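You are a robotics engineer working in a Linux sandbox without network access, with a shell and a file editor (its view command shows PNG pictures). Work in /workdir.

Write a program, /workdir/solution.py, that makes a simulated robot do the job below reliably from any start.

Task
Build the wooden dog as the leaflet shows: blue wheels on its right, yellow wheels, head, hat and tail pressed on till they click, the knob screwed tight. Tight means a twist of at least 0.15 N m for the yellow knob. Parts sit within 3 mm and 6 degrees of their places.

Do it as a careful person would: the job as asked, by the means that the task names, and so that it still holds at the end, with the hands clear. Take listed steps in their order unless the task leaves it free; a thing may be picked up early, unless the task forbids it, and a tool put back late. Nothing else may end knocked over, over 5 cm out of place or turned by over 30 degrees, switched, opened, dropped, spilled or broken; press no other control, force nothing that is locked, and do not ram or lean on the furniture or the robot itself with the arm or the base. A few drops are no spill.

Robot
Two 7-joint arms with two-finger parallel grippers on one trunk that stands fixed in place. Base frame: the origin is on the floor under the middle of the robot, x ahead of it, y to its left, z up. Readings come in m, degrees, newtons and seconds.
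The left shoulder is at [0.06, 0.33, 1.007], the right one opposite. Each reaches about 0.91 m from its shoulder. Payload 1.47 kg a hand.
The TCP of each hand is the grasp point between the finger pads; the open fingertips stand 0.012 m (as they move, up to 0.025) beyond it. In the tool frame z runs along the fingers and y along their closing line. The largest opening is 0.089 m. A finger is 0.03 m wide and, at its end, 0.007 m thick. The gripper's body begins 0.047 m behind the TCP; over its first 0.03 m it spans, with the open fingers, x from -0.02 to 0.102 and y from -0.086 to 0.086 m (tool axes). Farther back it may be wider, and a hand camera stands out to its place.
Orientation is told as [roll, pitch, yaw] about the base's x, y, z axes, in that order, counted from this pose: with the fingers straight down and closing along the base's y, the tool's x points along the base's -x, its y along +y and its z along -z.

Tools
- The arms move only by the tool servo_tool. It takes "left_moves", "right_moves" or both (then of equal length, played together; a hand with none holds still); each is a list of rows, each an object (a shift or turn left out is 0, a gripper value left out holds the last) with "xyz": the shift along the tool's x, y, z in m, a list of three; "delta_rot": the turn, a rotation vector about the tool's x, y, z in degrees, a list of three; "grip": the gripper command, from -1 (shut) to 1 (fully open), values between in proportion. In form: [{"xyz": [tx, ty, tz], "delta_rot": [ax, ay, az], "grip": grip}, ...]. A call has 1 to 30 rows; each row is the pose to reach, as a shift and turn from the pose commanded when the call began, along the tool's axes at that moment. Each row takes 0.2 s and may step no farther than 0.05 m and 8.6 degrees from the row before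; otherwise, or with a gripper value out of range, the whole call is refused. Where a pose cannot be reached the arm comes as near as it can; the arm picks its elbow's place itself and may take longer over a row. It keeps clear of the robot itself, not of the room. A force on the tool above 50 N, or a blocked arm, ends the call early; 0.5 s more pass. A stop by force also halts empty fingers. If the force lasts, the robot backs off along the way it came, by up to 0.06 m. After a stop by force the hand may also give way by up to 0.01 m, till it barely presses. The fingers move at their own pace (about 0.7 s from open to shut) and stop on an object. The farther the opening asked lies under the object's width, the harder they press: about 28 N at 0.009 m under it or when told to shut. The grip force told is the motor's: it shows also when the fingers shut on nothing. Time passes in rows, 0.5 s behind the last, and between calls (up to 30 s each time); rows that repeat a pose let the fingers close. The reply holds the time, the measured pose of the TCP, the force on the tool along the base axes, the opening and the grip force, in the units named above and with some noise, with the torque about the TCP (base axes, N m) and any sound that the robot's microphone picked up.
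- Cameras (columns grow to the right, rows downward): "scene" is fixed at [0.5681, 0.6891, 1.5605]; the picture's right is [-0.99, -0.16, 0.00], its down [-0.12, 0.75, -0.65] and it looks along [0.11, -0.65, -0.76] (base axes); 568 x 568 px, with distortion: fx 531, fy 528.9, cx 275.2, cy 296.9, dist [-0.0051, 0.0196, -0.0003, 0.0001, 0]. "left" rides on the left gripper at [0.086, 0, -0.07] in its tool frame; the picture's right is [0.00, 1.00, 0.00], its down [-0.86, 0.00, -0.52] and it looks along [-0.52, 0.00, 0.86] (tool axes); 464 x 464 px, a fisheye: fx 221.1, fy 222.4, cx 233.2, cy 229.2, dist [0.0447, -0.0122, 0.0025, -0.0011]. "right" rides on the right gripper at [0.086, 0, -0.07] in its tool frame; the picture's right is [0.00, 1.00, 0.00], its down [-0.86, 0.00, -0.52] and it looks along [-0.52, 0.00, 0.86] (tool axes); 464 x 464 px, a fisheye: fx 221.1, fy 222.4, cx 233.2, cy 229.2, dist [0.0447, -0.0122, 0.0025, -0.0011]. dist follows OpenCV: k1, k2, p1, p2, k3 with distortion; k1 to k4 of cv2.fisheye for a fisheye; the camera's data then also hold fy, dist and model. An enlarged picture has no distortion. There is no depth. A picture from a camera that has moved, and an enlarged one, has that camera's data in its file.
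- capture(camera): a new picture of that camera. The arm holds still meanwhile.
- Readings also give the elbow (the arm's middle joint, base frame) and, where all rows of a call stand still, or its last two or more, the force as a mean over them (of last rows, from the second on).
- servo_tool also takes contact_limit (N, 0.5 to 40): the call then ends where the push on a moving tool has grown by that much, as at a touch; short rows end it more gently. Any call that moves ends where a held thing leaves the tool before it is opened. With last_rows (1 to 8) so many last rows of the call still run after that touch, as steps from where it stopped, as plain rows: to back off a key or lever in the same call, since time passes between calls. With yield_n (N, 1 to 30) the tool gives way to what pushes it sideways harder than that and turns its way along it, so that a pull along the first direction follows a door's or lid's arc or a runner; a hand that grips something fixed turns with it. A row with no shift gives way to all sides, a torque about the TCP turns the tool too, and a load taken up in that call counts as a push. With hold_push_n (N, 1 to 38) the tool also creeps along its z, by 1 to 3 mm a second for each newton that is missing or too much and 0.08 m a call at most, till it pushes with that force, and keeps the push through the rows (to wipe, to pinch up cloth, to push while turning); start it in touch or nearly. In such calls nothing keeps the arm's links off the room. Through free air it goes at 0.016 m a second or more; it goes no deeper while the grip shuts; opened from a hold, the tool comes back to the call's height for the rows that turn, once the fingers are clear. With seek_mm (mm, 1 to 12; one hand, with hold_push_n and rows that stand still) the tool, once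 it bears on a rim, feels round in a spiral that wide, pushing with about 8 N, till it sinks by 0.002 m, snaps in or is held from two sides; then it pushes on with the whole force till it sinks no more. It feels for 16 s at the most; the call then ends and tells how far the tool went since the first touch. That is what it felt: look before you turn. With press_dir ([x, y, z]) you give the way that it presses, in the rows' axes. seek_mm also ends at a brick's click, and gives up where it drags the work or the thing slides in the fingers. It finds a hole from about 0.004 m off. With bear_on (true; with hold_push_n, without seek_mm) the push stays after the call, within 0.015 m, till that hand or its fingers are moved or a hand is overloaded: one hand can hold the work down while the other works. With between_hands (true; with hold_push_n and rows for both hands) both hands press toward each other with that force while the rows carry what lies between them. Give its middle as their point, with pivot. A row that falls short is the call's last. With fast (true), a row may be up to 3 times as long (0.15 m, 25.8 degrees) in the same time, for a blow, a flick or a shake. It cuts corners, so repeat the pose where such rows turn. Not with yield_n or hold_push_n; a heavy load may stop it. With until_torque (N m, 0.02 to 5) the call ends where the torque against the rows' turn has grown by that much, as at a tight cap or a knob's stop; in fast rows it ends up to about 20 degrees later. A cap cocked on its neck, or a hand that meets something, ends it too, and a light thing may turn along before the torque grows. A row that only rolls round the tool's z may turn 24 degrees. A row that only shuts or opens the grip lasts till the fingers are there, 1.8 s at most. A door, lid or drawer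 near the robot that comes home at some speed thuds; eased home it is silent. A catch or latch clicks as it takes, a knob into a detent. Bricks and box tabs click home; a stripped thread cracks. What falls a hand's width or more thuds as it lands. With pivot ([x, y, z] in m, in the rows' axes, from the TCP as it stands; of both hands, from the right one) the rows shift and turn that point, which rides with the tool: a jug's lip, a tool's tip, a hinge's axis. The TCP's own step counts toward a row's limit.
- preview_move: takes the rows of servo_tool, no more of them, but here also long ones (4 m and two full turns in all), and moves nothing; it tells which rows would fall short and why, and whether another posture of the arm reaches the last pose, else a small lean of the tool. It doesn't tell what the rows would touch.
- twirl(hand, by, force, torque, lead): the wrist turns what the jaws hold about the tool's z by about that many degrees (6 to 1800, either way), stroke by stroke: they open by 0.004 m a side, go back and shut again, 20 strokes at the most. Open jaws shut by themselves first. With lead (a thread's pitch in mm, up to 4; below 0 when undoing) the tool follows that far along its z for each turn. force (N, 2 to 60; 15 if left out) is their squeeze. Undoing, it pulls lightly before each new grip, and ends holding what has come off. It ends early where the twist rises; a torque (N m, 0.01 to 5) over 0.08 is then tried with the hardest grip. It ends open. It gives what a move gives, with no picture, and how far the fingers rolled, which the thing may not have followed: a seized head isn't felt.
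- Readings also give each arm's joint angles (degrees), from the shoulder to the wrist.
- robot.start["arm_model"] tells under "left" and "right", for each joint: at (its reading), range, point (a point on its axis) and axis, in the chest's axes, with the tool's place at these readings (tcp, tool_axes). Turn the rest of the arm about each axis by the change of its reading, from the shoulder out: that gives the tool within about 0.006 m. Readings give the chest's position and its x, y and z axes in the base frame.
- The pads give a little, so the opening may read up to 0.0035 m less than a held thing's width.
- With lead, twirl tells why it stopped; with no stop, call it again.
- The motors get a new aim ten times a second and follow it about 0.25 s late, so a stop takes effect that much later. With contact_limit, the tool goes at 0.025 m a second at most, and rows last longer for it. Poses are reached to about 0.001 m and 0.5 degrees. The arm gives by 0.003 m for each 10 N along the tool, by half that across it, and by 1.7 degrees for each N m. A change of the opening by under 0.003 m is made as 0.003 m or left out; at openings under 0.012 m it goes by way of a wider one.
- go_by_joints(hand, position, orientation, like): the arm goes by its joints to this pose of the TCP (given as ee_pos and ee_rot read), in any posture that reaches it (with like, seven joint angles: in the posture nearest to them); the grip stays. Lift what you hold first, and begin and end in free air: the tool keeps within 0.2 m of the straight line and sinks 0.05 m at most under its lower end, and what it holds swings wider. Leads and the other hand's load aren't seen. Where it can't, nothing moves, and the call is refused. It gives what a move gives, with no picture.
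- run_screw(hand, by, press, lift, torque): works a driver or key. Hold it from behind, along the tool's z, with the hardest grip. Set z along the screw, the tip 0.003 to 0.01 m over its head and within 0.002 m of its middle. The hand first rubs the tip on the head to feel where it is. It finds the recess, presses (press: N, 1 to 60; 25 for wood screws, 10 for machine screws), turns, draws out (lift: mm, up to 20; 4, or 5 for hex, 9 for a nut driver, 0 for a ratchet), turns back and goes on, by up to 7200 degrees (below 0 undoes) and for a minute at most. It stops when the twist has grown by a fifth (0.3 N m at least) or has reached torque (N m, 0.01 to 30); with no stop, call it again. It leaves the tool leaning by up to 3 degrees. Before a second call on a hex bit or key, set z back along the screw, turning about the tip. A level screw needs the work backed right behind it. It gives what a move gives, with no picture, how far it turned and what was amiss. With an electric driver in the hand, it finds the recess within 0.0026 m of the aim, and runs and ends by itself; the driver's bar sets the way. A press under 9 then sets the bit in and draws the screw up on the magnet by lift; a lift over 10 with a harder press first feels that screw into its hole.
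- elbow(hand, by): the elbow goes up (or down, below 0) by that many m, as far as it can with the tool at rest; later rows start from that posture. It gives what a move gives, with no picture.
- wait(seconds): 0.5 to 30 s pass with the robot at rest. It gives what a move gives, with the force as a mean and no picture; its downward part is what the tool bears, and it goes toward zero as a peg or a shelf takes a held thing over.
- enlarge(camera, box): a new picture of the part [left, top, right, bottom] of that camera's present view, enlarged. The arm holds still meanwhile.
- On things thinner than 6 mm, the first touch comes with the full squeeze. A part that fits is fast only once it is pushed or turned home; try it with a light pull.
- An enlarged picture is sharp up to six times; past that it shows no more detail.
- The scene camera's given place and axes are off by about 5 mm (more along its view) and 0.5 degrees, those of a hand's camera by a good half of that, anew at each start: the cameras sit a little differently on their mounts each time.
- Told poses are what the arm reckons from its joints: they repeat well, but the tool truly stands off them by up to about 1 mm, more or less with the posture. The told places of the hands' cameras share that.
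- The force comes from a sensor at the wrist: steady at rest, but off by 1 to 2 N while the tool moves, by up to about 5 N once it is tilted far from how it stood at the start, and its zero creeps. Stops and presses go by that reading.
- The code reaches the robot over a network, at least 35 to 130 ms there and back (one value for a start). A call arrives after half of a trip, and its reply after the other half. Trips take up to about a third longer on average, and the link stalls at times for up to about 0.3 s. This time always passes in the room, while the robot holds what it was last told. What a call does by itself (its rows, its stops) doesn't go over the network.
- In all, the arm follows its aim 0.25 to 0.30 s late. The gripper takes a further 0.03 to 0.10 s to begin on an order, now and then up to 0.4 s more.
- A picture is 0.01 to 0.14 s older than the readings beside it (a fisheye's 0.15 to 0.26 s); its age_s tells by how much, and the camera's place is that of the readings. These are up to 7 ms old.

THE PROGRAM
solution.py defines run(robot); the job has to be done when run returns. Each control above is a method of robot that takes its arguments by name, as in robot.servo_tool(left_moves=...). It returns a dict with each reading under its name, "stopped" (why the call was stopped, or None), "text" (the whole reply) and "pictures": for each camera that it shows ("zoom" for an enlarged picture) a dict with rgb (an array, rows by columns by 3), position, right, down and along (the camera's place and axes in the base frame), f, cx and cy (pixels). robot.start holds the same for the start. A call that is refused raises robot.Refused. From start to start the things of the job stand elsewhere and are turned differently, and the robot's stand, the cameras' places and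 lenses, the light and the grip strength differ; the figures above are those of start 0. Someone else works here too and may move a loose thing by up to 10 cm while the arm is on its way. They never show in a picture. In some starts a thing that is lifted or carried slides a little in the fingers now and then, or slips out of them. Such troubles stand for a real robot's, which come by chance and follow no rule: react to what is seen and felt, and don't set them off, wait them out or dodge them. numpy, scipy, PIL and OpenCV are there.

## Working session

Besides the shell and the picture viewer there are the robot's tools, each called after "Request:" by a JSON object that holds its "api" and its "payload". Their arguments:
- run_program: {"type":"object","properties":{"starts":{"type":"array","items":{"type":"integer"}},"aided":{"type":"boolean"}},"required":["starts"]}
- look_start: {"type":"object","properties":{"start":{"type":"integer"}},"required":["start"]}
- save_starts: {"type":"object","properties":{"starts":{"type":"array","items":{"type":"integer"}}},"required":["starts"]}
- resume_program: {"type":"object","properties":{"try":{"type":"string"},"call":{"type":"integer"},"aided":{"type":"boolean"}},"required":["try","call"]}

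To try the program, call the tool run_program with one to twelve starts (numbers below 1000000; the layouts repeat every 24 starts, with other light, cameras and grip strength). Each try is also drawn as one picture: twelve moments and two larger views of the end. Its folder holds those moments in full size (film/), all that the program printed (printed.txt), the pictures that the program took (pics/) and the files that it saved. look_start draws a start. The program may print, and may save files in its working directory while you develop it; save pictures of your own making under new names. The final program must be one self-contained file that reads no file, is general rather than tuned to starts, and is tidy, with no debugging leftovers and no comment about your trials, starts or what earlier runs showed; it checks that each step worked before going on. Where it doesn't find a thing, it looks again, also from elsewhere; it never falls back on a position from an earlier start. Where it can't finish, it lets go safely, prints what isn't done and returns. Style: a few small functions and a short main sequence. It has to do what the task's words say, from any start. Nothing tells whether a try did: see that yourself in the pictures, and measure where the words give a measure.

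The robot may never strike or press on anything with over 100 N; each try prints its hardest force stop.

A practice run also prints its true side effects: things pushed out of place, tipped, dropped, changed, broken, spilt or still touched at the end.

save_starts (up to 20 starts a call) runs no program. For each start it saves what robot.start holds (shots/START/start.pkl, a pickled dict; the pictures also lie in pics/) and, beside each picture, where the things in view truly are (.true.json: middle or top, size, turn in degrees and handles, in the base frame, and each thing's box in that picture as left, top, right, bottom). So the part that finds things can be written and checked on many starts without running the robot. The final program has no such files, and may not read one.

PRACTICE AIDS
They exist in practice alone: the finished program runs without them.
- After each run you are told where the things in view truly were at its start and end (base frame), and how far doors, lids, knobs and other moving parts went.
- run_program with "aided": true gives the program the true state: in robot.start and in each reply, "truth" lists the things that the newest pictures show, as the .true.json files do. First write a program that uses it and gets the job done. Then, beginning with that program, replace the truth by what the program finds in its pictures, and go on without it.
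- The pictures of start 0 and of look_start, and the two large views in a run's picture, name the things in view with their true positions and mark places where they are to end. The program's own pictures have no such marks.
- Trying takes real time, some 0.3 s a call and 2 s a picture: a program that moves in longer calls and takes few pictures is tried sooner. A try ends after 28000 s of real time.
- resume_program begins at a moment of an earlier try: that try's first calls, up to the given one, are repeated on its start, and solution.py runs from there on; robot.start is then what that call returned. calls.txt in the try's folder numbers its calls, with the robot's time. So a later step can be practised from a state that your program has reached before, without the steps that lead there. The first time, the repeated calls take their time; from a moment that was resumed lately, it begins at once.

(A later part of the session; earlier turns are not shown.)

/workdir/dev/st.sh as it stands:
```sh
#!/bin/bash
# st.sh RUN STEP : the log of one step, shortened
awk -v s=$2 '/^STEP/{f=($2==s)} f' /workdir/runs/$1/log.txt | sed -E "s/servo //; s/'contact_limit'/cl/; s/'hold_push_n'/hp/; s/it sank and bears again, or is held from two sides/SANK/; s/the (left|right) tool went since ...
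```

```bash
cd /workdir && dev/st.sh 031_start81 13 150 | head -30; python dev/mk.py trace resume=029_start82:10; grep -n "force on the tool\|50 N" runs/029_start78/log.txt | cut -c1-260; grep -n -B7 "met something" runs/029_start7[36]/log.txt | cut -c1-200
```

```text
STEP 13 putting the tail on call 934
 v0 search body 0.61 [671.31 185.72 721.77] up [ 0. -0.  1.]
 PICK body left lean 15 -> 15 w28 tcp [-11.57   0.   107.32] to [636. -96. 717.] [0. 0. 1.]
 #943 t1806 l {cl: 6} [670.6 173.7 828.8] F [0.4, -1.6, 1.0] w39.1 g0  
 #948 t1817 l {cl: 6} [635.2 -84.6 850. ] F [0.4, -1.6, -4.4] w28.1 g28  
 v1 fit red 44 share 0.89 at [635.67 -94.69 741.54] moved [ 1.01 -0.06 -0.7   0.14 -0.54  1.14]
 #952 t1822 l {cl: 4} [636.  -84.5 829.2] F [0.4, -1.8, -4.6] w28.1 g28  
 #957 t1829 l {cl: 3} [635.1 -84.8 825. ] F [0.8, -1.8, -3.4] w28.1 g28 9: TOUCH 
 v2 search tail 0.84 [730.82 267.14 721.93] up [-0.99 -0.   -0.1 ]
 PICK tail left lean 0 -> 0 w48 tcp [-16.74   0.    22.03] to [684.   199.29 721.8 ] [-0.99  0.   -0.1 ]
 #968 t1858 l {cl: 6} [753.1 273.8 735.9] F [0.4, -1.7, 0.7] w60.0 g0  
 v3 fit red 2 share 0.93 at [684.33 200.   746.1 ] moved [-0.2  -1.08 -0.8  -1.67  0.99  1.53]
 #975 t1868 l {cl: 4} [684.9 222.4 741. ] F [0.3, -1.6, 0.5] w48.8 g28  
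 #977 t1872 l {cl: 3} [684.8 222.7 735.5] F [0.5, -1.4, 1.3] w48.8 g28 8: TOUCH 
 v4 search tail 0.82 [684.5  199.23 721.97] up [-0.99 -0.   -0.1 ]
 PICK tail left lean 66 -> 30 w20 tcp [-19.16   0.    24.18] to [668. 128. 717.] [0. 0. 1.]
 #988 t1895 l {cl: 6} [685.1 225.1 738.3] F [0.1, -1.7, 0.2] w31.5 g0  
 v5 fit red 2 share 0.80 at [668.1  128.1  742.62] moved [-0.17  0.11  0.96 -1.33  0.79  0.03]
 #996 t1910 l {cl: 4} [667.7 147.6 745.2] F [0.4, -1.6, 0.4] w19.6 g28  
 #1001 t1917 l {cl: 3} [667.5 146.9 739.4] F [0.4, -1.8, 0.9] w19.6 g28 8: TOUCH 
 v6 search tail 0.67 [667.74 126.46 709.95] up [0. 0. 1.]
 PICK tail left lean 15 -> 15 w20 tcp [-5.25  1.41 31.28] to [635.44 -22.15 767.64] [0. 0. 1.]
 #1013 t1939 l {cl: 6} [662.  127.4 741.8] F [0.3, -1.7, 0.4] w32.0 g0  
 v7 fit red 44 share 0.72 at [635.46 -96.   716.32] moved [ 0.05  0.04 -0.68  0.12 -0.03  0.12]
 v8 fit red 2 share 0.78 at [635.66 -22.54 789.37] moved [-0.21 -0.14 -0.36 -0.59  0.08  0.05]
 #1023 t1953 l {cl: 3} [630.4 -20.5 812.7] F [0.4, -2.0, 0.3] w20.0 g28  
 #1025 t1958 l {cl: 5} [630.6 -18.7 799.1] F [0.6, -1.6, 1.6] w20.0 g28 12: TOUCH 
 v9 fit red 44 share 0.77 at [635.92 -96.26 716.37] moved [ 0.48 -0.21 -0.63  0.1  -0.09 -0.16]
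 v10 fit red 2 share 0.90 at [635.85 -22.2  767.43] moved [-0.14  0.15 -1.08 -0.24 -0.19 -0.01]
 SEATED tail True [-0.17  0.11  0.92 -0.18 -0.24 -0.01]
call 735 putting the head on
174:     #457 t809 servo r {'hold_push_n': 4} [ 474.9 -224.1  755.4] F [-0.5, -0.7, 1.5] T [0.14, 0.02, 0.06] w0.0 g22 4: the force on the tool passed its limit at 50 N (the readings are from after the stop) stops so far: 1, the hardest at 50 N
175:     #458 t811 servo r  [ 475.5 -223.6  785.8] F [-0.1, -0.5, 0.5] T [0.05, 0.01, 0.02] w0.0 g22  stops so far: 1, the hardest at 50 N
176:     #459 t812 servo r  [ 491.6 -224.5  798.9] F [0.2, -0.4, -0.2] T [0.04, 0.02, 0.01] w0.0 g23  stops so far: 1, the hardest at 50 N
177:     #460 t813 servo r  [ 491.7 -223.6  798.8] F [-0.2, -0.3, 0.3] T [0.03, -0.02, 0.01] w0.0 g22  stops so far: 1, the hardest at 50 N
178:     #461 t815 servo r  [ 491.7 -223.6  798.9] F [0.1, -0.4, 0.3] T [0.04, 0.02, 0.01] w60.1 g0  stops so far: 1, the hardest at 50 N
181:     #464 t823 servo r  [ 469.2 -223.2  799.6] F [0.0, -0.3, 0.1] T [0.03, 0.0, 0.01] w60.1 g0  stops so far: 1, the hardest at 50 N
182:     #465 t824 servo r  [ 469.4 -223.3  799.5] F [0.1, -0.2, 0.1] T [0.02, 0.01, 0.0] w60.1 g0  stops so far: 1, the hardest at 50 N
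183:     #466 t825 servo r  [ 469.4 -223.3  799.5] F [0.2, 0.0, 0.3] T [-0.01, 0.03, -0.01] w60.1 g0  stops so far: 1, the hardest at 50 N
186:     #469 t834 servo r  [ 469.4 -223.3  799.5] F [0.0, -0.1, 0.0] T [0.01, 0.0, 0.0] w70.0 g0  stops so far: 1, the hardest at 50 N
187:     #470 t838 servo r  [ 492.1 -223.6  790.7] F [0.5, -0.2, 0.8] T [0.01, 0.07, -0.01] w70.0 g0  stops so far: 1, the hardest at 50 N
188:     #471 t839 servo r  [ 491.6 -222.   790.3] F [0.5, -0.2, 0.3] T [0.02, 0.07, -0.01] w70.0 g0  stops so far: 1, the hardest at 50 N
189:     #472 t842 servo r {'contact_limit': 6} [ 492.4 -223.9  733.4] F [0.5, -0.2, 0.3] T [0.03, 0.07, -0.01] w70.0 g0  stops so far: 1, the hardest at 50 N
190:     #473 t844 servo r  [ 492.3 -223.9  733.6] F [0.1, -0.5, 0.1] T [0.07, 0.02, -0.01] w58.7 g28  stops so far: 1, the hardest at 50 N
191:     #474 t848 servo r  [562.8  88.3 847.8] F [0.6, -0.2, -0.2] T [0.03, 0.08, -0.01] w58.7 g28  stops so far: 1, the hardest at 50 N
192:     #475 t849 servo r  [564.4  88.8 848.3] F [0.0, -0.3, 0.4] T [0.04, -0.01, -0.01] w58.7 g28  stops so far: 1, the hardest at 50 N
193:     #476 t851 servo r {'contact_limit': 6} [563.3  87.4 832.5] F [0.3, 0.4, 0.3] T [-0.07, 0.04, -0.01] w58.7 g28  stops so far: 1, the hardest at 50 N
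196:     #481 t855 servo r  [564.7  87.6 833.4] F [0.7, 0.3, -0.1] T [-0.06, 0.11, -0.01] w58.7 g28  stops so far: 1, the hardest at 50 N
197:     #482 t856 servo r {'contact_limit': 3} [564.5  87.3 821.8] F [0.5, -0.1, 0.0] T [0.0, 0.06, -0.02] w58.7 g28  stops so far: 1, the hardest at 50 N
198:     #483 t858 servo r  [563.6  87.9 822. ] F [0.5, -0.1, 0.2] T [0.0, 0.07, -0.02] w58.7 g28  stops so far: 1, the hardest at 50 N
199:     #484 t859 servo r  [564.4  87.5 822.1] F [0.1, -0.5, 0.3] T [0.06, 0.0, -0.02] w58.7 g27  stops so far: 1, the hardest at 50 N
200:     #485 t860 servo r  [564.4  87.5 822.1] F [0.1, -0.1, 0.3] T [0.01, 0.0, -0.02] w58.7 g27  stops so far: 1, the hardest at 50 N
201:     #486 t861 servo r  [563.7  88.  821. ] F [-0.1, 0.2, 0.4] T [-0.04, -0.02, -0.01] w58.7 g28  stops so far: 1, the hardest at 50 N
202:     #487 t866 servo r {'contact_limit': 5} [564.4  88.1 791.4] F [0.4, -0.3, -0.2] T [0.02, 0.04, -0.02] w58.7 g27  stops so far: 1, the hardest at 50 N
203:     #488 t868 servo r {'contact_limit': 5} [564.1  88.  776.6] F [1.5, -0.3, 0.3] T [0.01, 0.03, -0.03] w58.7 g28  stops so far: 1, the hardest at 50 N
204:     #489 t870 servo r  [564.   88.1 776.7] F [0.2, -0.2, 0.6] T [0.03, 0.02, -0.01] w70.8 g0  stops so far: 1, the hardest at 50 N
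205:     #490 t871 servo r  [564.1  88.1 812. ] F [-0.1, 0.1, 0.3] T [-0.03, -0.02, -0.01] w70.8 g0  stops so far: 1, the hardest at 50 N
210:     #495 t880 servo r  [ 654.8 -357.4  800.6] F [0.3, 0.0, 0.3] T [-0.01, 0.04, -0.01] w70.8 g0  stops so far: 1, the hardest at 50 N
211:     #496 t881 servo r  [ 664.1 -404.5  799.5] F [0.4, 0.5, 0.3] T [-0.08, 0.06, -0.04] w70.8 g0  stops so far: 1, the hardest at 50 N
212:     #497 t882 servo r  [ 664.7 -403.1  799.6] F [0.1, 0.3, -0.2] T [-0.05, -0.01, -0.03] w70.8 g0  stops so far: 1, the hardest at 50 N
213:     #498 t883 servo r  [ 664.7 -403.2  799.6] F [0.1, 0.4, 0.2] T [-0.07, 0.03, -0.03] w70.8 g0  stops so far: 1, the hardest at 50 N
216:     #501 t887 servo r  [ 664.7 -403.2  799.7] F [0.2, -0.1, 0.1] T [-0.01, 0.02, 0.0] w51.9 g0  stops so far: 1, the hardest at 50 N
217:     #502 t889 servo r  [ 681.6 -405.7  795.9] F [-0.1, -0.3, 0.2] T [0.02, -0.01, 0.01] w51.9 g0  stops so far: 1, the hardest at 50 N
218:     #503 t890 servo r  [ 681.6 -404.8  795.9] F [0.1, -0.1, 0.3] T [-0.01, 0.01, -0.01] w51.9 g0  stops so far: 1, the hardest at 50 N
219:     #504 t893 servo r {'contact_limit': 6} [ 681.2 -405.6  736.5] F [0.0, -0.1, 0.5] T [0.0, 0.02, 0.0] w51.9 g0  stops so far: 1, the hardest at 50 N
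220:     #505 t895 servo r  [ 680.9 -405.5  736.1] F [-0.1, -0.2, 0.6] T [0.03, 0.0, 0.01] w40.0 g28  stops so far: 1, the hardest at 50 N
221:     #506 t900 servo r  [573.5  38.7 850.1] F [0.0, 0.1, 0.3] T [-0.04, 0.0, -0.02] w40.0 g28  stops so far: 1, the hardest at 50 N
222:     #507 t901 servo r  [562.5  85.5 850.4] F [0.1, -0.3, -0.3] T [0.03, 0.01, 0.0] w40.0 g28  stops so far: 1, the hardest at 50 N
223:     #508 t902 servo r  [560.8  83.8 852.3] F [0.1, -0.3, 0.0] T [0.02, 0.01, 0.0] w40.0 g28  stops so far: 1, the hardest at 50 N
224:     #509 t903 servo r  [560.   84.2 852.5] F [0.2, -0.4, 0.1] T [0.04, 0.04, 0.0] w40.0 g28  stops so far: 1, the hardest at 50 N
228:     #514 t908 servo r  [560.7  82.9 852.8] F [0.2, 0.1, -0.1] T [-0.04, 0.03, -0.01] w40.0 g27  stops so far: 1, the hardest at 50 N
229:     #515 t909 servo r {'contact_limit': 3} [560.1  83.3 842. ] F [0.2, 0.0, 0.2] T [-0.04, 0.04, -0.01] w40.0 g28  stops so far: 1, the hardest at 50 N
230:     #516 t910 servo r  [561.2  82.8 842.2] F [0.3, 0.2, 0.3] T [-0.06, 0.05, -0.01] w40.0 g28  stops so far: 1, the hardest at 50 N
231:     #517 t912 servo r  [560.1  83.3 842.2] F [-0.3, -0.2, 0.1] T [0.0, -0.03, -0.01] w40.0 g28  stops so far: 1, the hardest at 50 N
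232:     #518 t912 servo r  [560.1  83.4 842.2] F [-0.3, -0.4, -0.3] T [0.05, -0.05, 0.0] w40.0 g28  stops so far: 1, the hardest at 50 N
233:     #519 t914 servo r  [561.2  83.  842.1] F [0.0, 0.0, 0.2] T [-0.03, 0.0, -0.01] w40.0 g28  stops so far: 1, the hardest at 50 N
234:     #520 t915 servo r {'contact_limit': 5} [561.4  83.1 839.7] F [0.6, -0.1, 0.6] T [-0.02, 0.02, -0.01] w40.0 g27 6: TOUCH stops so far: 1, the hardest at 50 N
235:     #521 t917 servo r  [561.7  82.8 842.4] F [0.2, 0.2, 0.0] T [-0.04, 0.03, -0.01] w40.0 g28  stops so far: 1, the hardest at 50 N
236:     #522 t918 servo r  [561.7  82.7 842.4] F [0.4, 0.0, 0.2] T [-0.02, 0.07, 0.0] w40.0 g28  stops so far: 1, the hardest at 50 N
237:     #523 t919 servo r  [562.7  83.1 843.2] F [0.2, -0.1, -0.3] T [0.01, 0.02, 0.0] w40.0 g28  stops so far: 1, the hardest at 50 N
238:     #524 t920 servo r  [562.   83.5 842.2] F [0.4, 0.1, -0.1] T [-0.02, 0.06, 0.0] w40.0 g28  stops so far: 1, the hardest at 50 N
239:     #525 t922 servo r {'contact_limit': 5} [562.4  83.5 839.6] F [0.1, 0.3, 0.7] T [-0.06, 0.06, -0.01] w40.0 g28 6: TOUCH stops so far: 1, the hardest at 50 N
240:     #526 t923 servo r  [561.1  84.1 842.7] F [0.3, 0.0, -0.2] T [-0.02, 0.04, 0.0] w40.0 g28  stops so far: 1, the hardest at 50 N
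241:     #527 t924 servo r  [561.2  84.2 842.8] F [-0.1, -0.5, -0.2] T [0.06, -0.02, 0.0] w40.0 g28  stops so far: 1, the hardest at 50 N
242:     #528 t925 servo r  [561.7  85.  842.8] F [0.6, -0.3, 0.0] T [0.03, 0.09, 0.01] w40.0 g28  stops so far: 1, the hardest at 50 N
243:     #529 t926 servo r  [561.1  84.2 842.8] F [0.7, 0.1, 0.1] T [-0.04, 0.1, -0.01] w40.0 g28  stops so far: 1, the hardest at 50 N
244:     #530 t931 servo r {'contact_limit': 5} [560.9  84.5 812.6] F [0.1, -0.3, 0.1] T [0.02, 0.01, 0.01] w40.0 g28  stops so far: 1, the hardest at 50 N
245:     #531 t933 servo r {'contact_limit': 5} [561.4  84.7 802.9] F [-0.4, -0.1, 2.8] T [0.08, -0.01, 0.0] w40.0 g28  stops so far: 1, the hardest at 50 N
246:     #532 t934 servo r  [561.2  84.8 800.8] F [0.1, 0.3, 0.2] T [-0.05, 0.01, -0.01] w51.7 g0  stops so far: 1, the hardest at 50 N
247:     #533 t936 servo r  [561.   84.5 838.3] F [-0.4, 0.5, -0.1] T [-0.08, -0.07, -0.03] w51.7 g0  stops so far: 1, the hardest at 50 N
252:     #538 t944 servo r  [ 702.8 -246.   800.5] F [0.1, -0.2, 0.7] T [0.0, 0.05, 0.0] w51.7 g0  stops so far: 1, the hardest at 50 N
253:     #539 t945 servo r  [ 700.8 -247.2  800.6] F [0.3, -0.1, 0.4] T [-0.02, 0.05, 0.0] w51.7 g0  stops so far: 1, the hardest at 50 N
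254:     #540 t946 servo r {'contact_limit': 6} [ 701.1 -247.1  799.5] F [0.2, 0.0, -0.2] T [-0.02, 0.01, 0.0] w51.7 g0  stops so far: 1, the hardest at 50 N
255:     #541 t947 servo r  [ 701.  -247.   799.4] F [0.2, 0.0, 0.1] T [-0.01, 0.03, 0.0] w59.6 g0  stops so far: 1, the hardest at 50 N
258:     #544 t951 servo r  [ 701.  -247.   799.4] F [0.0, -0.1, 0.0] T [0.0, 0.0, 0.0] w39.6 g0  stops so far: 1, the hardest at 50 N
259:     #545 t953 servo r  [ 716.6 -250.3  798.4] F [0.2, 0.2, -0.6] T [-0.05, 0.0, -0.02] w39.6 g0  stops so far: 1, the hardest at 50 N
260:     #546 t954 servo r  [ 717. -250.  798.] F [0.2, 0.0, 0.2] T [-0.03, 0.01, -0.01] w39.6 g0  stops so far: 1, the hardest at 50 N
261:     #547 t957 servo r {'contact_limit': 6} [ 717.1 -249.8  741.2] F [0.3, 0.2, 0.0] T [-0.05, 0.03, -0.02] w39.6 g0  stops so far: 1, the hardest at 50 N
262:     #548 t958 servo r  [ 717.  -249.8  741.2] F [-0.2, -0.2, 0.3] T [0.02, -0.02, 0.0] w27.9 g28  stops so far: 1, the hardest at 50 N
263:     #549 t962 servo r  [560.1  84.7 853.1] F [0.1, -0.3, 0.0] T [0.03, 0.0, 0.01] w27.9 g27  stops so far: 1, the hardest at 50 N
264:     #550 t963 servo r  [560.1  83.8 852.9] F [0.2, -0.3, -0.5] T [0.04, 0.0, 0.0] w27.9 g28  stops so far: 1, the hardest at 50 N
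267:     #555 t968 servo r  [560.1  85.4 853.2] F [0.1, -0.1, -0.1] T [-0.01, 0.0, -0.01] w27.9 g28  stops so far: 1, the hardest at 50 N
268:     #556 t970 servo r {'contact_limit': 3} [560.   85.6 841.6] F [-0.2, -0.1, 0.0] T [-0.01, -0.03, -0.02] w27.9 g28  stops so far: 1, the hardest at 50 N
269:     #557 t971 servo r  [559.4  84.8 841.8] F [0.0, 0.1, 0.2] T [-0.03, -0.01, -0.02] w27.9 g28  stops so far: 1, the hardest at 50 N
270:     #558 t972 servo r  [560.1  85.6 841.5] F [0.1, 0.0, 0.1] T [-0.02, 0.02, -0.01] w27.9 g28  stops so far: 1, the hardest at 50 N
271:     #559 t973 servo r  [560.1  85.1 841.3] F [0.9, 0.1, -0.1] T [-0.03, 0.12, 0.0] w27.9 g28  stops so far: 1, the hardest at 50 N
272:     #560 t974 servo r  [559.4  85.4 841.8] F [0.3, -0.2, 0.0] T [0.01, 0.04, 0.0] w27.9 g28  stops so far: 1, the hardest at 50 N
273:     #561 t976 servo r {'contact_limit': 5} [560.3  85.7 835.3] F [0.5, -0.2, 1.0] T [0.07, 0.02, -0.04] w27.9 g28 9: TOUCH stops so far: 1, the hardest at 50 N
274:     #562 t978 servo r  [559.3  85.3 835.2] F [0.4, -0.1, -0.3] T [0.01, 0.05, 0.0] w40.0 g0  stops so far: 1, the hardest at 50 N
275:     #563 t979 servo r  [559.1  85.2 868.3] F [0.3, -0.2, -0.3] T [0.02, 0.02, 0.0] w40.0 g0  stops so far: 1, the hardest at 50 N
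280:     #568 t984 servo r  [543.8  69.  866.5] F [0.6, -0.1, -0.5] T [0.01, 0.05, 0.02] w40.0 g0  stops so far: 1, the hardest at 50 N
281:     #569 t985 servo r  [543.9  69.1 866.5] F [0.6, -0.1, -0.4] T [0.01, 0.06, 0.01] w40.0 g0  stops so far: 1, the hardest at 50 N
282:     #570 t987 servo r  [543.6  69.2 866.1] F [0.5, 0.1, -0.1] T [-0.02, 0.05, 0.0] w60.1 g0  stops so far: 1, the hardest at 50 N
284:     #573 t999 servo l  [529.3 430.  999. ] F [-0.1, 0.1, 0.1] T [-0.01, -0.04, 0.0] w59.2 g0  stops so far: 1, the hardest at 50 N
285:     #574 t1004 servo r  [ 531.3 -382.5  987.7] F [-0.1, 0.4, 0.1] T [-0.06, -0.03, -0.03] w60.1 g0  stops so far: 1, the hardest at 50 N
286:     #575 t1005 servo r  [ 530.7 -430.3 1000.9] F [0.6, -0.1, 0.0] T [0.0, 0.08, -0.02] w60.1 g0  stops so far: 1, the hardest at 50 N
287:     #576 t1010 servo l  [561.3 186.  806.3] F [0.2, 0.2, 0.3] T [0.01, 0.0, -0.02] w59.2 g0  stops so far: 1, the hardest at 50 N
288:     #577 t1011 servo l  [563.5 173.5 806.3] F [0.2, 0.4, 0.2] T [-0.01, -0.01, -0.01] w59.2 g0  stops so far: 1, the hardest at 50 N
289:     #578 t1012 servo l  [562.5 172.7 806. ] F [0.1, 0.3, 0.2] T [-0.01, 0.0, 0.0] w59.2 g0  stops so far: 1, the hardest at 50 N
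290:     #579 t1015 servo l {'contact_limit': 6} [562.4 173.3 772.4] F [0.3, 0.3, 0.1] T [-0.02, 0.02, -0.03] w59.2 g0  stops so far: 1, the hardest at 50 N
< truncated lines 121-310 >
...servo r  [ 531.  -430.5  999.6] F [-0.3, -0.7, 0.3] T [0.09, -0.04, 0.01] w82.7 g0  stops so far: 1, the hardest at 50 N
529:     #832 t1639 servo r  [ 586.3 -121.7  800.4] F [0.0, -1.1, -0.3] T [0.11, -0.02, 0.05] w82.7 g0  stops so far: 1, the hardest at 50 N
530:     #833 t1640 servo r  [ 585.6 -121.2  800.4] F [0.0, -1.3, 0.0] T [0.15, 0.0, 0.06] w82.7 g0  stops so far: 1, the hardest at 50 N
531:     #834 t1641 servo r  [ 585.6 -121.3  800.4] F [0.0, -1.2, 0.0] T [0.14, 0.01, 0.05] w82.7 g0  stops so far: 1, the hardest at 50 N
534:     #837 t1648 servo r  [ 585.1 -122.2  800.3] F [0.0, -1.3, 0.3] T [0.16, 0.01, 0.06] w70.0 g0  stops so far: 1, the hardest at 50 N
535:     #838 t1653 servo r  [ 602.9 -134.2  789.9] F [0.5, -1.1, 0.3] T [0.13, 0.06, -0.01] w70.0 g0  stops so far: 1, the hardest at 50 N
536:     #839 t1654 servo r  [ 604.5 -134.7  789.3] F [0.4, -0.6, 0.2] T [0.07, 0.06, -0.02] w70.0 g0  stops so far: 1, the hardest at 50 N
537:     #840 t1655 servo r  [ 603.3 -135.2  789.4] F [0.0, -1.0, 0.1] T [0.13, 0.0, -0.02] w70.0 g0  stops so far: 1, the hardest at 50 N
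538:     #841 t1658 servo r {'contact_limit': 6} [ 603.2 -135.9  744.6] F [0.5, -0.7, 0.7] T [0.08, 0.06, -0.01] w70.0 g0  stops so far: 1, the hardest at 50 N
539:     #842 t1659 servo r  [ 603.2 -135.9  744.6] F [0.5, -0.6, 0.5] T [0.08, 0.07, -0.01] w59.2 g28  stops so far: 1, the hardest at 50 N
540:     #843 t1664 servo r  [585.7 -65.  852. ] F [0.2, -1.1, -0.1] T [0.14, 0.01, -0.01] w59.2 g28  stops so far: 1, the hardest at 50 N
541:     #844 t1669 servo r  [565.9  14.1 879.8] F [0.5, -0.9, 0.3] T [0.1, 0.07, -0.01] w59.2 g27  stops so far: 1, the hardest at 50 N
542:     #845 t1670 servo r  [565.7  13.9 879.7] F [0.4, -1.0, 0.0] T [0.13, 0.06, -0.01] w59.2 g28  stops so far: 1, the hardest at 50 N
543:     #846 t1672 servo r {'contact_limit': 6} [565.3  13.5 863.9] F [0.1, -0.8, 0.2] T [0.1, 0.01, -0.01] w59.2 g27  stops so far: 1, the hardest at 50 N
547:     #851 t1676 servo r  [564.9  14.2 864.5] F [0.7, -0.7, 0.0] T [0.08, 0.08, -0.01] w59.2 g28  stops so far: 1, the hardest at 50 N
548:     #852 t1678 servo r {'contact_limit': 3} [565.3  14.1 856.5] F [0.5, -0.7, -0.4] T [0.09, 0.07, -0.02] w59.2 g27  stops so far: 1, the hardest at 50 N
549:     #853 t1679 servo r  [565.5  14.1 856.7] F [0.3, -0.7, 0.1] T [0.08, 0.05, -0.02] w59.2 g28  stops so far: 1, the hardest at 50 N
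550:     #854 t1680 servo r  [564.2  14.5 856.5] F [0.2, -0.9, 0.2] T [0.13, 0.02, -0.01] w59.2 g28  stops so far: 1, the hardest at 50 N
551:     #855 t1681 servo r  [565.7  14.7 856.7] F [0.2, -1.4, 0.3] T [0.19, 0.03, -0.02] w59.2 g28  stops so far: 1, the hardest at 50 N
552:     #856 t1682 servo r  [565.5  13.6 856.3] F [0.4, -0.8, -0.1] T [0.1, 0.05, -0.02] w59.2 g28  stops so far: 1, the hardest at 50 N
553:     #857 t1687 servo r {'contact_limit': 5} [565.1  14.3 826.5] F [0.4, -0.8, 0.3] T [0.1, 0.05, -0.01] w59.2 g28  stops so far: 1, the hardest at 50 N
554:     #858 t1688 servo r {'contact_limit': 5} [565.3  14.4 823.6] F [0.4, -0.2, 3.0] T [0.06, -0.02, -0.02] w59.2 g28  stops so far: 1, the hardest at 50 N
555:     #859 t1690 servo r  [565.1  14.2 822.2] F [0.3, -0.6, 0.0] T [0.06, 0.04, -0.02] w70.8 g0  stops so far: 1, the hardest at 50 N
556:     #860 t1691 servo r  [565.4  13.6 863.4] F [0.2, -1.0, 0.3] T [0.13, 0.03, -0.01] w70.8 g0  stops so far: 1, the hardest at 50 N
561:     #865 t1701 servo r  [ 680.8 -195.3  799. ] F [0.0, -0.9, -0.2] T [0.1, -0.02, 0.03] w70.8 g0  stops so far: 1, the hardest at 50 N
562:     #866 t1702 servo r  [ 682.2 -194.5  799.1] F [-0.1, -1.0, -0.1] T [0.11, -0.02, 0.03] w70.8 g0  stops so far: 1, the hardest at 50 N
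563:     #867 t1703 servo r  [ 682.1 -194.5  799.1] F [0.0, -0.8, -0.5] T [0.1, -0.04, 0.02] w70.8 g0  stops so far: 1, the hardest at 50 N
566:     #870 t1707 servo r  [ 682.4 -194.7  799.1] F [0.2, -0.9, -0.2] T [0.1, 0.01, 0.04] w36.1 g0  stops so far: 1, the hardest at 50 N
567:     #871 t1709 servo r  [ 700.  -190.1  796.1] F [0.1, -1.2, 0.1] T [0.16, 0.01, -0.02] w36.1 g0  stops so far: 1, the hardest at 50 N
568:     #872 t1710 servo r  [ 698.7 -189.7  796. ] F [0.1, -1.0, -0.2] T [0.12, 0.0, -0.02] w36.1 g0  stops so far: 1, the hardest at 50 N
569:     #873 t1714 servo r {'contact_limit': 6} [ 700.2 -189.2  739. ] F [0.8, -1.1, 0.1] T [0.14, 0.1, -0.01] w36.1 g0  stops so far: 1, the hardest at 50 N
570:     #874 t1715 servo r  [ 700.1 -189.2  739. ] F [0.7, -1.3, -0.1] T [0.16, 0.09, -0.01] w23.5 g28  stops so far: 1, the hardest at 50 N
571:     #875 t1718 servo r  [564.9  13.2 874.5] F [0.3, -0.7, 0.1] T [0.08, 0.04, -0.02] w23.5 g28  stops so far: 1, the hardest at 50 N
572:     #876 t1720 servo r  [565.8  12.2 874.4] F [0.5, -0.7, -0.2] T [0.06, 0.07, -0.02] w23.5 g28  stops so far: 1, the hardest at 50 N
575:     #881 t1725 servo r  [565.3  13.1 874.5] F [0.3, -0.8, -0.4] T [0.1, 0.04, -0.02] w23.5 g28  stops so far: 1, the hardest at 50 N
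576:     #882 t1726 servo r {'contact_limit': 3} [565.1  12.8 864.6] F [0.3, -0.2, -0.5] T [0.0, 0.03, -0.02] w23.5 g28  stops so far: 1, the hardest at 50 N
577:     #883 t1727 servo r  [565.1  13.  864.8] F [0.4, -0.3, -0.9] T [0.01, 0.05, -0.02] w23.5 g28  stops so far: 1, the hardest at 50 N
578:     #884 t1728 servo r  [563.9  13.4 864.6] F [0.1, -0.6, -0.3] T [0.07, 0.01, -0.02] w23.5 g28  stops so far: 1, the hardest at 50 N
579:     #885 t1730 servo r  [565.2  12.7 864.7] F [0.2, -0.7, -0.2] T [0.08, 0.02, -0.01] w23.5 g28  stops so far: 1, the hardest at 50 N
580:     #886 t1730 servo r  [565.2  12.8 864.8] F [0.1, -1.0, 0.0] T [0.14, 0.0, -0.01] w23.5 g28  stops so far: 1, the hardest at 50 N
581:     #887 t1733 servo r {'contact_limit': 5} [565.8  13.6 853.2] F [-0.1, -0.9, 4.3] T [0.12, 0.06, -0.01] w23.5 g28  stops so far: 1, the hardest at 50 N
582:     #888 t1735 servo r  [565.8  13.7 853.4] F [0.5, -1.0, -0.1] T [0.12, 0.05, -0.01] w35.2 g0  stops so far: 1, the hardest at 50 N
583:     #889 t1736 servo r  [565.1  12.9 887.8] F [0.1, -0.8, -0.1] T [0.1, 0.01, -0.02] w35.2 g0  stops so far: 1, the hardest at 50 N
587:     #894 t1742 servo r  [565.1  12.8 887.4] F [0.3, -0.5, 0.2] T [0.05, 0.03, -0.02] w0.0 g22  stops so far: 1, the hardest at 50 N
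588:     #895 t1744 servo r  [565.7  13.4 890.3] F [0.4, -0.9, -0.1] T [0.12, 0.05, -0.01] w0.0 g22  stops so far: 1, the hardest at 50 N
589:     #896 t1745 servo r  [565.1  12.7 890.5] F [0.4, -1.0, 0.0] T [0.13, 0.05, -0.02] w0.0 g22  stops so far: 1, the hardest at 50 N
590:     #897 t1748 servo r {'contact_limit': 3} [565.3  13.2 874.3] F [0.5, -1.1, 0.6] T [0.13, 0.06, -0.01] w0.0 g21 14: TOUCH stops so far: 1, the hardest at 50 N
591:     #898 t1750 servo r {'hold_push_n': 8} [565.8  14.3 872.7] F [0.2, -0.6, 6.4] T [0.13, 0.08, -0.01] w0.0 g22  heard: snap | stops so far: 1, the hardest at 50 N
592:     #899 t1751 servo r  [565.6  12.4 897.3] F [0.5, -0.5, 0.4] T [0.06, 0.07, -0.01] w0.0 g22  stops so far: 1, the hardest at 50 N
595:     #902 t1759 servo r  [ 528.7 -429.7 1000.6] F [0.4, -0.8, -0.1] T [0.09, 0.05, 0.02] w0.0 g22  stops so far: 1, the hardest at 50 N
596:     #903 t1762 servo l  [674.7 432.5 802.7] F [-0.1, -0.3, -0.1] T [0.05, -0.03, 0.03] w72.4 g0  stops so far: 1, the hardest at 50 N
597:     #904 t1763 servo l  [675.1 433.6 802.7] F [-0.4, -0.2, 0.2] T [0.04, -0.06, 0.04] w72.4 g0  stops so far: 1, the hardest at 50 N
598:     #905 t1764 servo l  [675.1 433.6 802.8] F [-0.3, -0.3, 0.2] T [0.04, -0.04, 0.04] w72.4 g0  stops so far: 1, the hardest at 50 N
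601:     #908 t1768 servo l  [675.1 433.6 802.8] F [-0.2, -0.3, 0.1] T [0.05, -0.05, 0.04] w32.3 g0  stops so far: 1, the hardest at 50 N
602:     #909 t1770 servo l  [697.1 430.1 796. ] F [0.1, 0.1, 0.1] T [0.0, -0.01, 0.01] w32.3 g0  stops so far: 1, the hardest at 50 N
603:     #910 t1771 servo l  [696.8 430.4 796. ] F [-0.2, 0.0, 0.0] T [0.01, -0.04, 0.01] w32.3 g0  stops so far: 1, the hardest at 50 N
604:     #911 t1775 servo l {'contact_limit': 6} [697.  429.7 738. ] F [-0.2, -0.1, 0.1] T [0.02, -0.06, 0.02] w32.3 g0  stops so far: 1, the hardest at 50 N
605:     #912 t1776 servo l  [697.  429.7 738. ] F [-0.3, -0.1, 0.2] T [0.03, -0.08, 0.02] w19.6 g28  stops so far: 1, the hardest at 50 N
606:     #913 t1780 servo l  [563.2 152.4 820.5] F [0.0, -0.1, -0.1] T [0.03, -0.01, 0.01] w19.6 g28  stops so far: 1, the hardest at 50 N
607:     #914 t1780 servo l  [562.5 154.2 820. ] F [-0.1, 0.1, 0.0] T [0.0, -0.04, 0.01] w19.6 g28  stops so far: 1, the hardest at 50 N
610:     #919 t1786 servo l  [563.8 153.4 820.2] F [-0.2, -0.1, 0.0] T [0.02, -0.06, 0.02] w19.6 g28  stops so far: 1, the hardest at 50 N
611:     #920 t1788 servo l {'contact_limit': 3} [563.4 153.3 808.3] F [-0.2, 0.0, 0.0] T [0.01, -0.05, 0.02] w19.6 g28  stops so far: 1, the hardest at 50 N
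612:     #921 t1789 servo l  [564.1 152.9 808.5] F [0.0, -0.1, -0.1] T [0.02, -0.02, 0.02] w19.6 g28  stops so far: 1, the hardest at 50 N
613:     #922 t1790 servo l  [564.1 152.9 808.4] F [-0.1, -0.3, 0.0] T [0.06, -0.04, 0.01] w19.6 g28  stops so far: 1, the hardest at 50 N
614:     #923 t1791 servo l  [563.4 153.1 808.4] F [0.0, -0.2, -0.1] T [0.03, -0.03, 0.01] w19.6 g28  stops so far: 1, the hardest at 50 N
615:     #924 t1792 servo l  [563.7 153.3 808.4] F [-0.1, 0.0, 0.3] T [0.0, -0.04, 0.0] w19.6 g28  stops so far: 1, the hardest at 50 N
616:     #925 t1794 servo l {'contact_limit': 5} [563.5 153.2 804.1] F [-0.4, 0.0, 0.1] T [0.02, -0.01, 0.02] w19.6 g28 6: TOUCH stops so far: 1, the hardest at 50 N
617:     #926 t1795 servo l  [566.1 153.1 807.6] F [0.0, -0.2, -0.1] T [0.05, -0.03, 0.01] w19.6 g28  stops so far: 1, the hardest at 50 N
618:     #927 t1796 servo l  [566.1 153.  807.7] F [-0.2, -0.1, -0.2] T [0.02, -0.06, 0.01] w19.6 g28  stops so far: 1, the hardest at 50 N
619:     #928 t1797 servo l  [565.3 153.6 808.1] F [-0.1, 0.1, -0.1] T [0.0, -0.03, 0.02] w19.6 g28  stops so far: 1, the hardest at 50 N
620:     #929 t1798 servo l  [565.8 152.1 807.1] F [-0.2, -0.1, -0.1] T [0.03, -0.05, 0.01] w19.6 g28  stops so far: 1, the hardest at 50 N
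621:     #930 t1800 servo l {'contact_limit': 5} [566.1 152.1 805. ] F [-0.1, 0.0, 0.4] T [0.03, -0.03, 0.01] w19.6 g28 5: TOUCH stops so far: 1, the hardest at 50 N
622:     #931 t1801 servo l  [564.5 155.2 807.8] F [0.2, -0.2, 0.1] T [0.05, 0.01, 0.0] w19.6 g28  stops so far: 1, the hardest at 50 N
623:     #932 t1802 servo l  [564.8 154.8 807.8] F [-0.4, -0.4, 0.2] T [0.06, -0.07, 0.01] w19.6 g28  stops so far: 1, the hardest at 50 N
624:     #933 t1803 servo l  [564.7 154.7 807.9] F [0.1, -0.1, -0.1] T [0.02, 0.0, 0.01] w19.6 g28  stops so far: 1, the hardest at 50 N
625:     #934 t1804 servo l  [564.4 154.5 807.9] F [0.0, -0.2, -0.1] T [0.03, -0.01, 0.02] w19.6 g28  stops so far: 1, the hardest at 50 N
626:     #935 t1806 servo l {'contact_limit': 5} [564.5 154.4 805.1] F [0.1, -0.1, 0.9] T [0.01, -0.02, 0.02] w19.6 g28 5: TOUCH stops so far: 1, the hardest at 50 N
627:     #936 t1807 servo l  [563.5 154.3 808.1] F [0.0, -0.3, 0.0] T [0.05, -0.02, 0.03] w19.6 g28  stops so far: 1, the hardest at 50 N
628:     #937 t1808 servo l  [562.6 155.3 808. ] F [-0.1, -0.3, 0.0] T [0.05, -0.02, 0.02] w19.6 g28  stops so far: 1, the hardest at 50 N
629:     #938 t1809 servo l  [563.  153.6 808.1] F [-0.1, -0.1, 0.1] T [0.03, -0.03, 0.03] w19.6 g28  stops so far: 1, the hardest at 50 N
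630:     #939 t1810 servo l  [562.8 155.1 808. ] F [0.1, 0.0, 0.0] T [0.0, -0.01, 0.01] w19.6 g27  stops so far: 1, the hardest at 50 N
631:     #940 t1811 servo l {'contact_limit': 5} [563.1 154.9 805.1] F [0.1, 0.0, 0.5] T [0.01, -0.01, 0.02] w19.6 g27 4: TOUCH stops so far: 1, the hardest at 50 N
632:     #941 t1812 servo l  [561.9 153.4 808. ] F [-0.1, 0.2, 0.0] T [-0.02, -0.03, 0.01] w19.6 g28  stops so far: 1, the hardest at 50 N
633:     #942 t1814 servo l  [562.  153.4 808. ] F [-0.2, 0.0, -0.1] T [0.01, -0.05, 0.01] w19.6 g28  stops so far: 1, the hardest at 50 N
634:     #943 t1815 servo l  [562.6 152.8 808.1] F [0.1, -0.1, -0.2] T [0.02, 0.0, 0.01] w19.6 g28  stops so far: 1, the hardest at 50 N
635:     #944 t1816 servo l  [561.7 152.4 808.3] F [-0.1, 0.2, 0.1] T [-0.02, -0.03, 0.01] w19.6 g28  stops so far: 1, the hardest at 50 N
636:     #945 t1818 servo l {'contact_limit': 5} [562.  152.8 803.8] F [-0.1, -0.1, -0.1] T [0.05, 0.01, 0.01] w19.6 g28 7: TOUCH stops so far: 1, the hardest at 50 N
637:     #946 t1821 servo l {'hold_push_n': 10, 'seek_mm': 3} [560.7 152.3 794.2] F [0.3, 0.5, 1.1] T [0.1, -0.11, -0.01] w19.6 g28 3: it sank and bears again, or is held from two sides the left tool went since the first touch: [-0.0017, -0.0002, -0.0094] | he
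638:     #947 t1822 servo l {'contact_limit': 3} [560.8 152.4 794.1] F [-0.4, 0.6, 2.7] T [0.05, -0.1, 0.03] w19.6 g28  stops so far: 1, the hardest at 50 N
639:     #948 t1823 servo l  [560.7 152.2 793.1] F [0.0, -0.4, -0.1] T [0.06, -0.01, 0.01] w31.7 g0  stops so far: 1, the hardest at 50 N
640:     #949 t1825 servo l  [561.1 151.9 854.6] F [0.1, -0.3, 0.0] T [0.05, 0.0, 0.01] w31.7 g0  stops so far: 1, the hardest at 50 N
644:     #954 t1833 servo l  [530.8 430.2 999.9] F [-0.3, -0.3, 0.4] T [0.06, -0.04, 0.03] w31.7 g0  stops so far: 1, the hardest at 50 N
runs/029_start73/log.txt-57-     #137 t264 servo l {'contact_limit': 3} [574.  430.6 813.5] F [0.2, -0.5, -2.8] T [0.04, 0.02, 0.0] w50.0 g28  
runs/029_start73/log.txt-58-     #142 t273 servo l {'contact_limit': 5} [574.4 430.5 783.6] F [0.1, 0.0, -2.6] T [-0.03, 0.01, 0.0] w50.0 g28  
runs/029_start73/log.txt-59-     #143 t277 servo l {'contact_limit': 5} [574.1 431.  759.6] F [-0.4, 0.0, 1.5] T [-0.11, 0.07, -0.03] w50.0 g27  
runs/029_start73/log.txt-60-STEP 2 putting the yellow wheel on call 145
runs/029_start73/log.txt-61-    v18 search yellow wheel 0.95 [548.13 215.22 710.09] up [-0.  0.  1.]
runs/029_start73/log.txt-62-    PICK yellow wheel left lean 0 -> 0 w48 tcp [ 0.    0.   25.92] to [585.72 387.14 768.92] [0. 0. 1.]
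runs/029_start73/log.txt-63-     #155 t302 servo l {'contact_limit': 6} [548.3 216.1 736.7] F [0.9, -0.1, 2.7] T [-0.06, 0.05, 0.02] w58.7 g0 12: TOUCH 
runs/029_start73/log.txt:64:MISHAP the left hand met something on its way down
--
runs/029_start76/log.txt-15-    v2 search hat 0.66 [ 773.85 -146.05  709.97] up [0. 0. 1.]
runs/029_start76/log.txt-16-    v2 search tail 0.80 [601.96 579.02 716.8 ] up [-0.99 -0.   -0.1 ]
runs/029_start76/log.txt-17-STEP 1 mounting the blue wheels call 20
runs/029_start76/log.txt-18-INJECT drag blue wheel
runs/029_start76/log.txt-19-    v6 search blue wheel 0.93 [765.31 384.28 709.96] up [-0.    0.01  1.  ]
runs/029_start76/log.txt-20-    DRAG blue wheel
runs/029_start76/log.txt-21-     #29 t68 servo l {'contact_limit': 6} [764.2 384.4 809.8] F [-0.1, 0.0, 0.5] T [0.0, 0.01, 0.0] w0.0 g19 6: TOUCH 
runs/029_start76/log.txt:22:MISHAP the left hand met something on its way down
```

Request:
{"api": "resume_program", "payload": {"try": "029_start82", "call": 776}}

```text
start 82: the program ran to its end; ended at 4261 s after 881 calls; force stops 0; side effects: none; picture: runs/032_start82/film.png
truly, at the start (base frame, m): wooden dog body middle [0.634, 0.069, 0.751], turned -72.0 degrees; blue wheel with axle middle [0.739, 0.23, 0.747], turned 59.0 degrees; blue wheel with axle middle [0.717, 0.334, 0.747], turned -94.0 degrees; gold dog collar middle [0.476, 0.289, 0.71], turned -153.0 degrees; pair of dog ears middle [0.702, -0.078, 0.725], turned 4.0 degrees; green saddle middle [0.611, -0.486, 0.715], turned 75.0 degrees; little drum middle [0.623, -0.345, 0.723], turned -53.0 degrees; yellow wheel middle [0.556, 0.269, 0.717], turned 32.0 degrees; yellow wheel middle [0.571, 0.36, 0.717], turned 111.0 degrees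; wooden dog head middle [0.61, -0.163, 0.733], turned 29.0 degrees; yellow knob middle [0.697, -0.431, 0.716], turned -169.0 degrees; wooden dog tail middle [0.691, 0.464, 0.719], turned 15.0 degrees; little blue hat middle [0.706, -0.268, 0.723], turned 173.0 degrees; tray of wheels middle [0.657, 0.338, 0.712], turned -94.0 degrees; left birch drawer middle [0.631, 0.094, 0.591], slid to 0.0 (shut 0.0, open 0.304); tray of dog parts middle [0.64, -0.24, 0.712], turned -90.0 degrees
truly, at the end (base frame, m): wooden dog body middle [0.579, 0.094, 0.762], turned -90.0 degrees; blue wheel with axle middle [0.582, 0.034, 0.729], turned 88.0 degrees; blue wheel with axle middle [0.581, 0.154, 0.729], turned 91.0 degrees; gold dog collar middle [0.579, 0.16, 0.771], turned 176.0 degrees; pair of dog ears middle [0.579, 0.161, 0.806], turned 91.0 degrees; green saddle middle [0.579, 0.086, 0.761], turned 90.0 degrees; little drum middle [0.58, 0.086, 0.784], turned 40.0 degrees; yellow wheel middle [0.546, 0.154, 0.729], turned -90.0 degrees; yellow wheel middle [0.547, 0.034, 0.729], turned 90.0 degrees; wooden dog head middle [0.579, 0.17, 0.805], turned -90.0 degrees; yellow knob middle [0.579, 0.086, 0.809], turned 132.0 degrees; wooden dog tail middle [0.579, 0.02, 0.791], turned 33.0 degrees; little blue hat middle [0.58, 0.16, 0.836], turned -146.0 degrees; left birch drawer middle [0.631, 0.094, 0.591], slid to 0.0 (shut 0.0, open 0.304); tray of dog parts middle [0.64, -0.24, 0.712], turned -90.0 degrees; blue stacking ring middle [0.835, -0.12, 0.714], turned -90.0 degrees
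truly, parts that move: left birch drawer slides from 0 (shut) to 304 (open) mm: 0 at the start, 0 to 0 on the way, 0 at the end; top grey drawer slides from 0 (shut) to 296 (open) mm: 0 at the start, 0 to 0 on the way, 0 at the end; middle birch drawer slides from 0 (shut) to 304 (open) mm: 0 at the start, 0 to 0 on the way, 0 at the end; right birch drawer slides from 0 (shut) to 304 (open) mm: 0 at the start, 0 to 0 on the way, 0 at the end
Mishap: the head is not where it was
Mishap: the head cannot be brought to its place
Mishap: the head cannot be brought to its place
Mishap: the head cannot be brought to its place
Mishap: the head cannot be brought to its place
Mishap: the head cannot be brought to its place
Mishap: the grip on the head missed
```

```bash
cd /workdir && sed -i "s/odd = \[l for l in out\['text'\].split('\\\\n') if not l.startswith(('clock', /odd = [l for l in out['text'].split('\\\\n') if not l.startswith(('stops so far', 'clock', /" dev/trace.py; grep -c "stops so far" dev/trace.py; dev/st.sh 032_start82 10 140 | grep -v "^ #\|fit \|search \(hat\|tail\|body\)" | head -90; sed -n 168,174p runs/029_start78/log.txt | cut -c1-200
```

```text
1
STEP 10 putting the head on call 735
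 v0 search head 0.00 [ 605.18 -133.5   732.93] up [-0. -1. -0.]
 v1 search head 0.04 [612.98 -90.22 732.91] up [-0. -1. -0.]
MISHAP the head is not where it was
 v2 search head 0.62 [667.28 -65.65 750.63] up [-0.66 -0.   -0.75]
 v2 search ears 0.55 [709.83 -78.32 704.99] up [-0.  0.  1.]
 PICK body left lean 1 -> 0 w28 tcp [ -8.     0.   107.79] to [572.  48. 717.] [0. 0. 1.]
 v8 search head 0.68 [665.62 -65.66 751.33] up [-0.66  0.   -0.75]
 DRAG head
 v9 search head 0.67 [665.39 -65.88 752.07] up [-0.67  0.   -0.75]
 DRAG head
 v10 search head 0.68 [665.37 -65.85 752.37] up [-0.67  0.   -0.74]
 DRAG head
 v11 search head 0.71 [665.19 -65.84 752.65] up [-0.68  0.   -0.73]
 DRAG head
 v12 search head 0.72 [665.09 -65.57 752.66] up [-0.69  0.   -0.72]
 DRAG head
 v13 search head 0.73 [665.21 -65.2  752.72] up [-0.7   0.   -0.72]
 DRAG head
MISHAP the head cannot be brought to its place
 v14 search head 0.62 [666.4  -66.18 750.67] up [-0.66 -0.   -0.75]
 v14 search ears 0.75 [708.96 -78.1  704.96] up [-0.  0.  1.]
 PICK body left lean 1 -> 0 w28 tcp [ -8.     0.   107.79] to [580.  64. 717.] [0. 0. 1.]
 v20 search head 0.70 [664.38 -67.15 751.63] up [-0.66  0.   -0.75]
 DRAG head
 v21 search head 0.67 [664.56 -67.4  752.3 ] up [-0.67  0.   -0.74]
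 DRAG head
 v22 search head 0.73 [664.37 -67.26 752.79] up [-0.68  0.   -0.73]
 DRAG head
 v23 search head 0.74 [664.8  -66.78 752.9 ] up [-0.69 -0.   -0.72]
 DRAG head
 v24 search head 0.73 [664.5  -66.48 752.99] up [-0.7  -0.   -0.72]
 DRAG head
 v25 search head 0.74 [664.69 -66.26 753.06] up [-0.7  -0.   -0.71]
 DRAG head
MISHAP the head cannot be brought to its place
 v26 search head 0.64 [667.02 -65.53 750.67] up [-0.66 -0.   -0.75]
 v26 search ears 0.65 [709.66 -78.26 704.98] up [-0.  0.  1.]
 v30 search head 0.69 [665.23 -66.02 752.61] up [-0.66  0.01 -0.75]
 DRAG head
 v31 search head 0.69 [666.05 -66.05 754.07] up [-0.67  0.   -0.74]
 DRAG head
 v32 search head 0.72 [665.78 -65.69 754.94] up [-0.68  0.   -0.73]
 DRAG head
 v33 search head 0.72 [665.58 -65.47 755.29] up [-0.69  0.01 -0.73]
 DRAG head
 v34 search head 0.73 [665.56 -65.15 755.46] up [-0.69  0.01 -0.72]
 DRAG head
 v35 search head 0.73 [665.63 -65.01 755.47] up [-0.7   0.01 -0.72]
 DRAG head
MISHAP the head cannot be brought to its place
 v36 search head 0.62 [666.11 -65.63 750.63] up [-0.66 -0.   -0.75]
 v36 search ears 0.56 [709.55 -78.37 705.04] up [-0.  0.  1.]
 v40 search head 0.68 [665.1  -64.09 754.12] up [-0.72  0.01 -0.69]
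 DRAG head
 v41 search head 0.75 [664.4  -63.83 754.07] up [-0.72  0.01 -0.69]
 DRAG head
 v42 search head 0.76 [664.45 -63.88 754.16] up [-0.72  0.   -0.7 ]
 DRAG head
 v43 search head 0.77 [664.44 -64.09 754.12] up [-0.72  0.   -0.69]
 DRAG head
 v44 search head 0.77 [664.34 -63.7  754.19] up [-0.72  0.   -0.7 ]
 DRAG head
 v45 search head 0.77 [664.35 -64.01 754.2 ] up [-0.72  0.   -0.7 ]
 DRAG head
MISHAP the head cannot be brought to its place
 v46 search head 0.62 [662.9  -69.39 750.83] up [-0.66  0.   -0.75]
 v46 search ears 0.79 [708.28 -78.27 705.  ] up [-0.  0.  1.]
 v50 search head 0.70 [663.8  -66.74 751.37] up [-0.66  0.   -0.75]
 DRAG head
 v51 search head 0.68 [663.9  -66.48 752.2 ] up [-0.67  0.   -0.74]
 DRAG head
 v52 search head 0.72 [663.91 -65.98 752.61] up [-0.68  0.   -0.74]
 DRAG head
 v53 search head 0.72 [663.62 -65.9  752.71] up [-0.68  0.   -0.73]
 DRAG head
 v54 search head 0.73 [663.73 -65.86 752.83] up [-0.69  0.01 -0.72]
 DRAG head
 v55 search head 0.73 [663.61 -65.48 752.76] up [-0.7   0.01 -0.72]
 DRAG head
MISHAP the head cannot be brought to its place
 v56 search head 0.65 [664.55 -66.32 750.59] up [-0.66 -0.   -0.75]
 v56 search ears 0.69 [708.41 -78.71 704.97] up [-0. -0.  1.]
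 v60 search head 0.70 [662.96 -66.67 751.24] up [-0.66  0.01 -0.75]
 DRAG head
 v61 search head 0.70 [647.52 -45.29 752.92] up [-0.57  0.   -0.82]
 PICK head right lean 10 -> 68 w46 tcp [-5.15  0.   12.95] to [ 604.   -198.32  754.19] [ 0.68  0.   -0.73]
 v63 search head 0.61 [ 603.94 -191.09  757.59] up [ 0.55  0.   -0.83]
 PICK head right lean 65 -> 30 w71 tcp [11.5  -8.79  3.84] to [ 596. -163.  733.] [ 0. -1.  0.]
MISHAP the grip on the head missed
STEP 5 putting the saddle on call 445
INJECT drag saddle
    v51 search saddle 0.89 [ 489.65 -223.76  705.31] up [-0.  0.  1.]
    DRAG saddle
     #455 t806 servo r {'contact_limit': 6} [ 471.9 -223.5  763.6] F [0.4, -0.4, -0.6] T [0.04, 0.02, 0.02] w0.0 g23  
     #456 t808 servo r {'contact_limit': 3} [ 471.9 -223.8  755. ] F [-0.4, -0.2, 0.2] T [0.01, -0.05, 0.0] w0.0 g22 8: TOUCH 
     #457 t809 servo r {'hold_push_n': 4} [ 474.9 -224.1  755.4] F [-0.5, -0.7, 1.5] T [0.14, 0.02, 0.06] w0.0 g22 4: the force on the tool passed its limit at 50 N (the readings are from after the st
```

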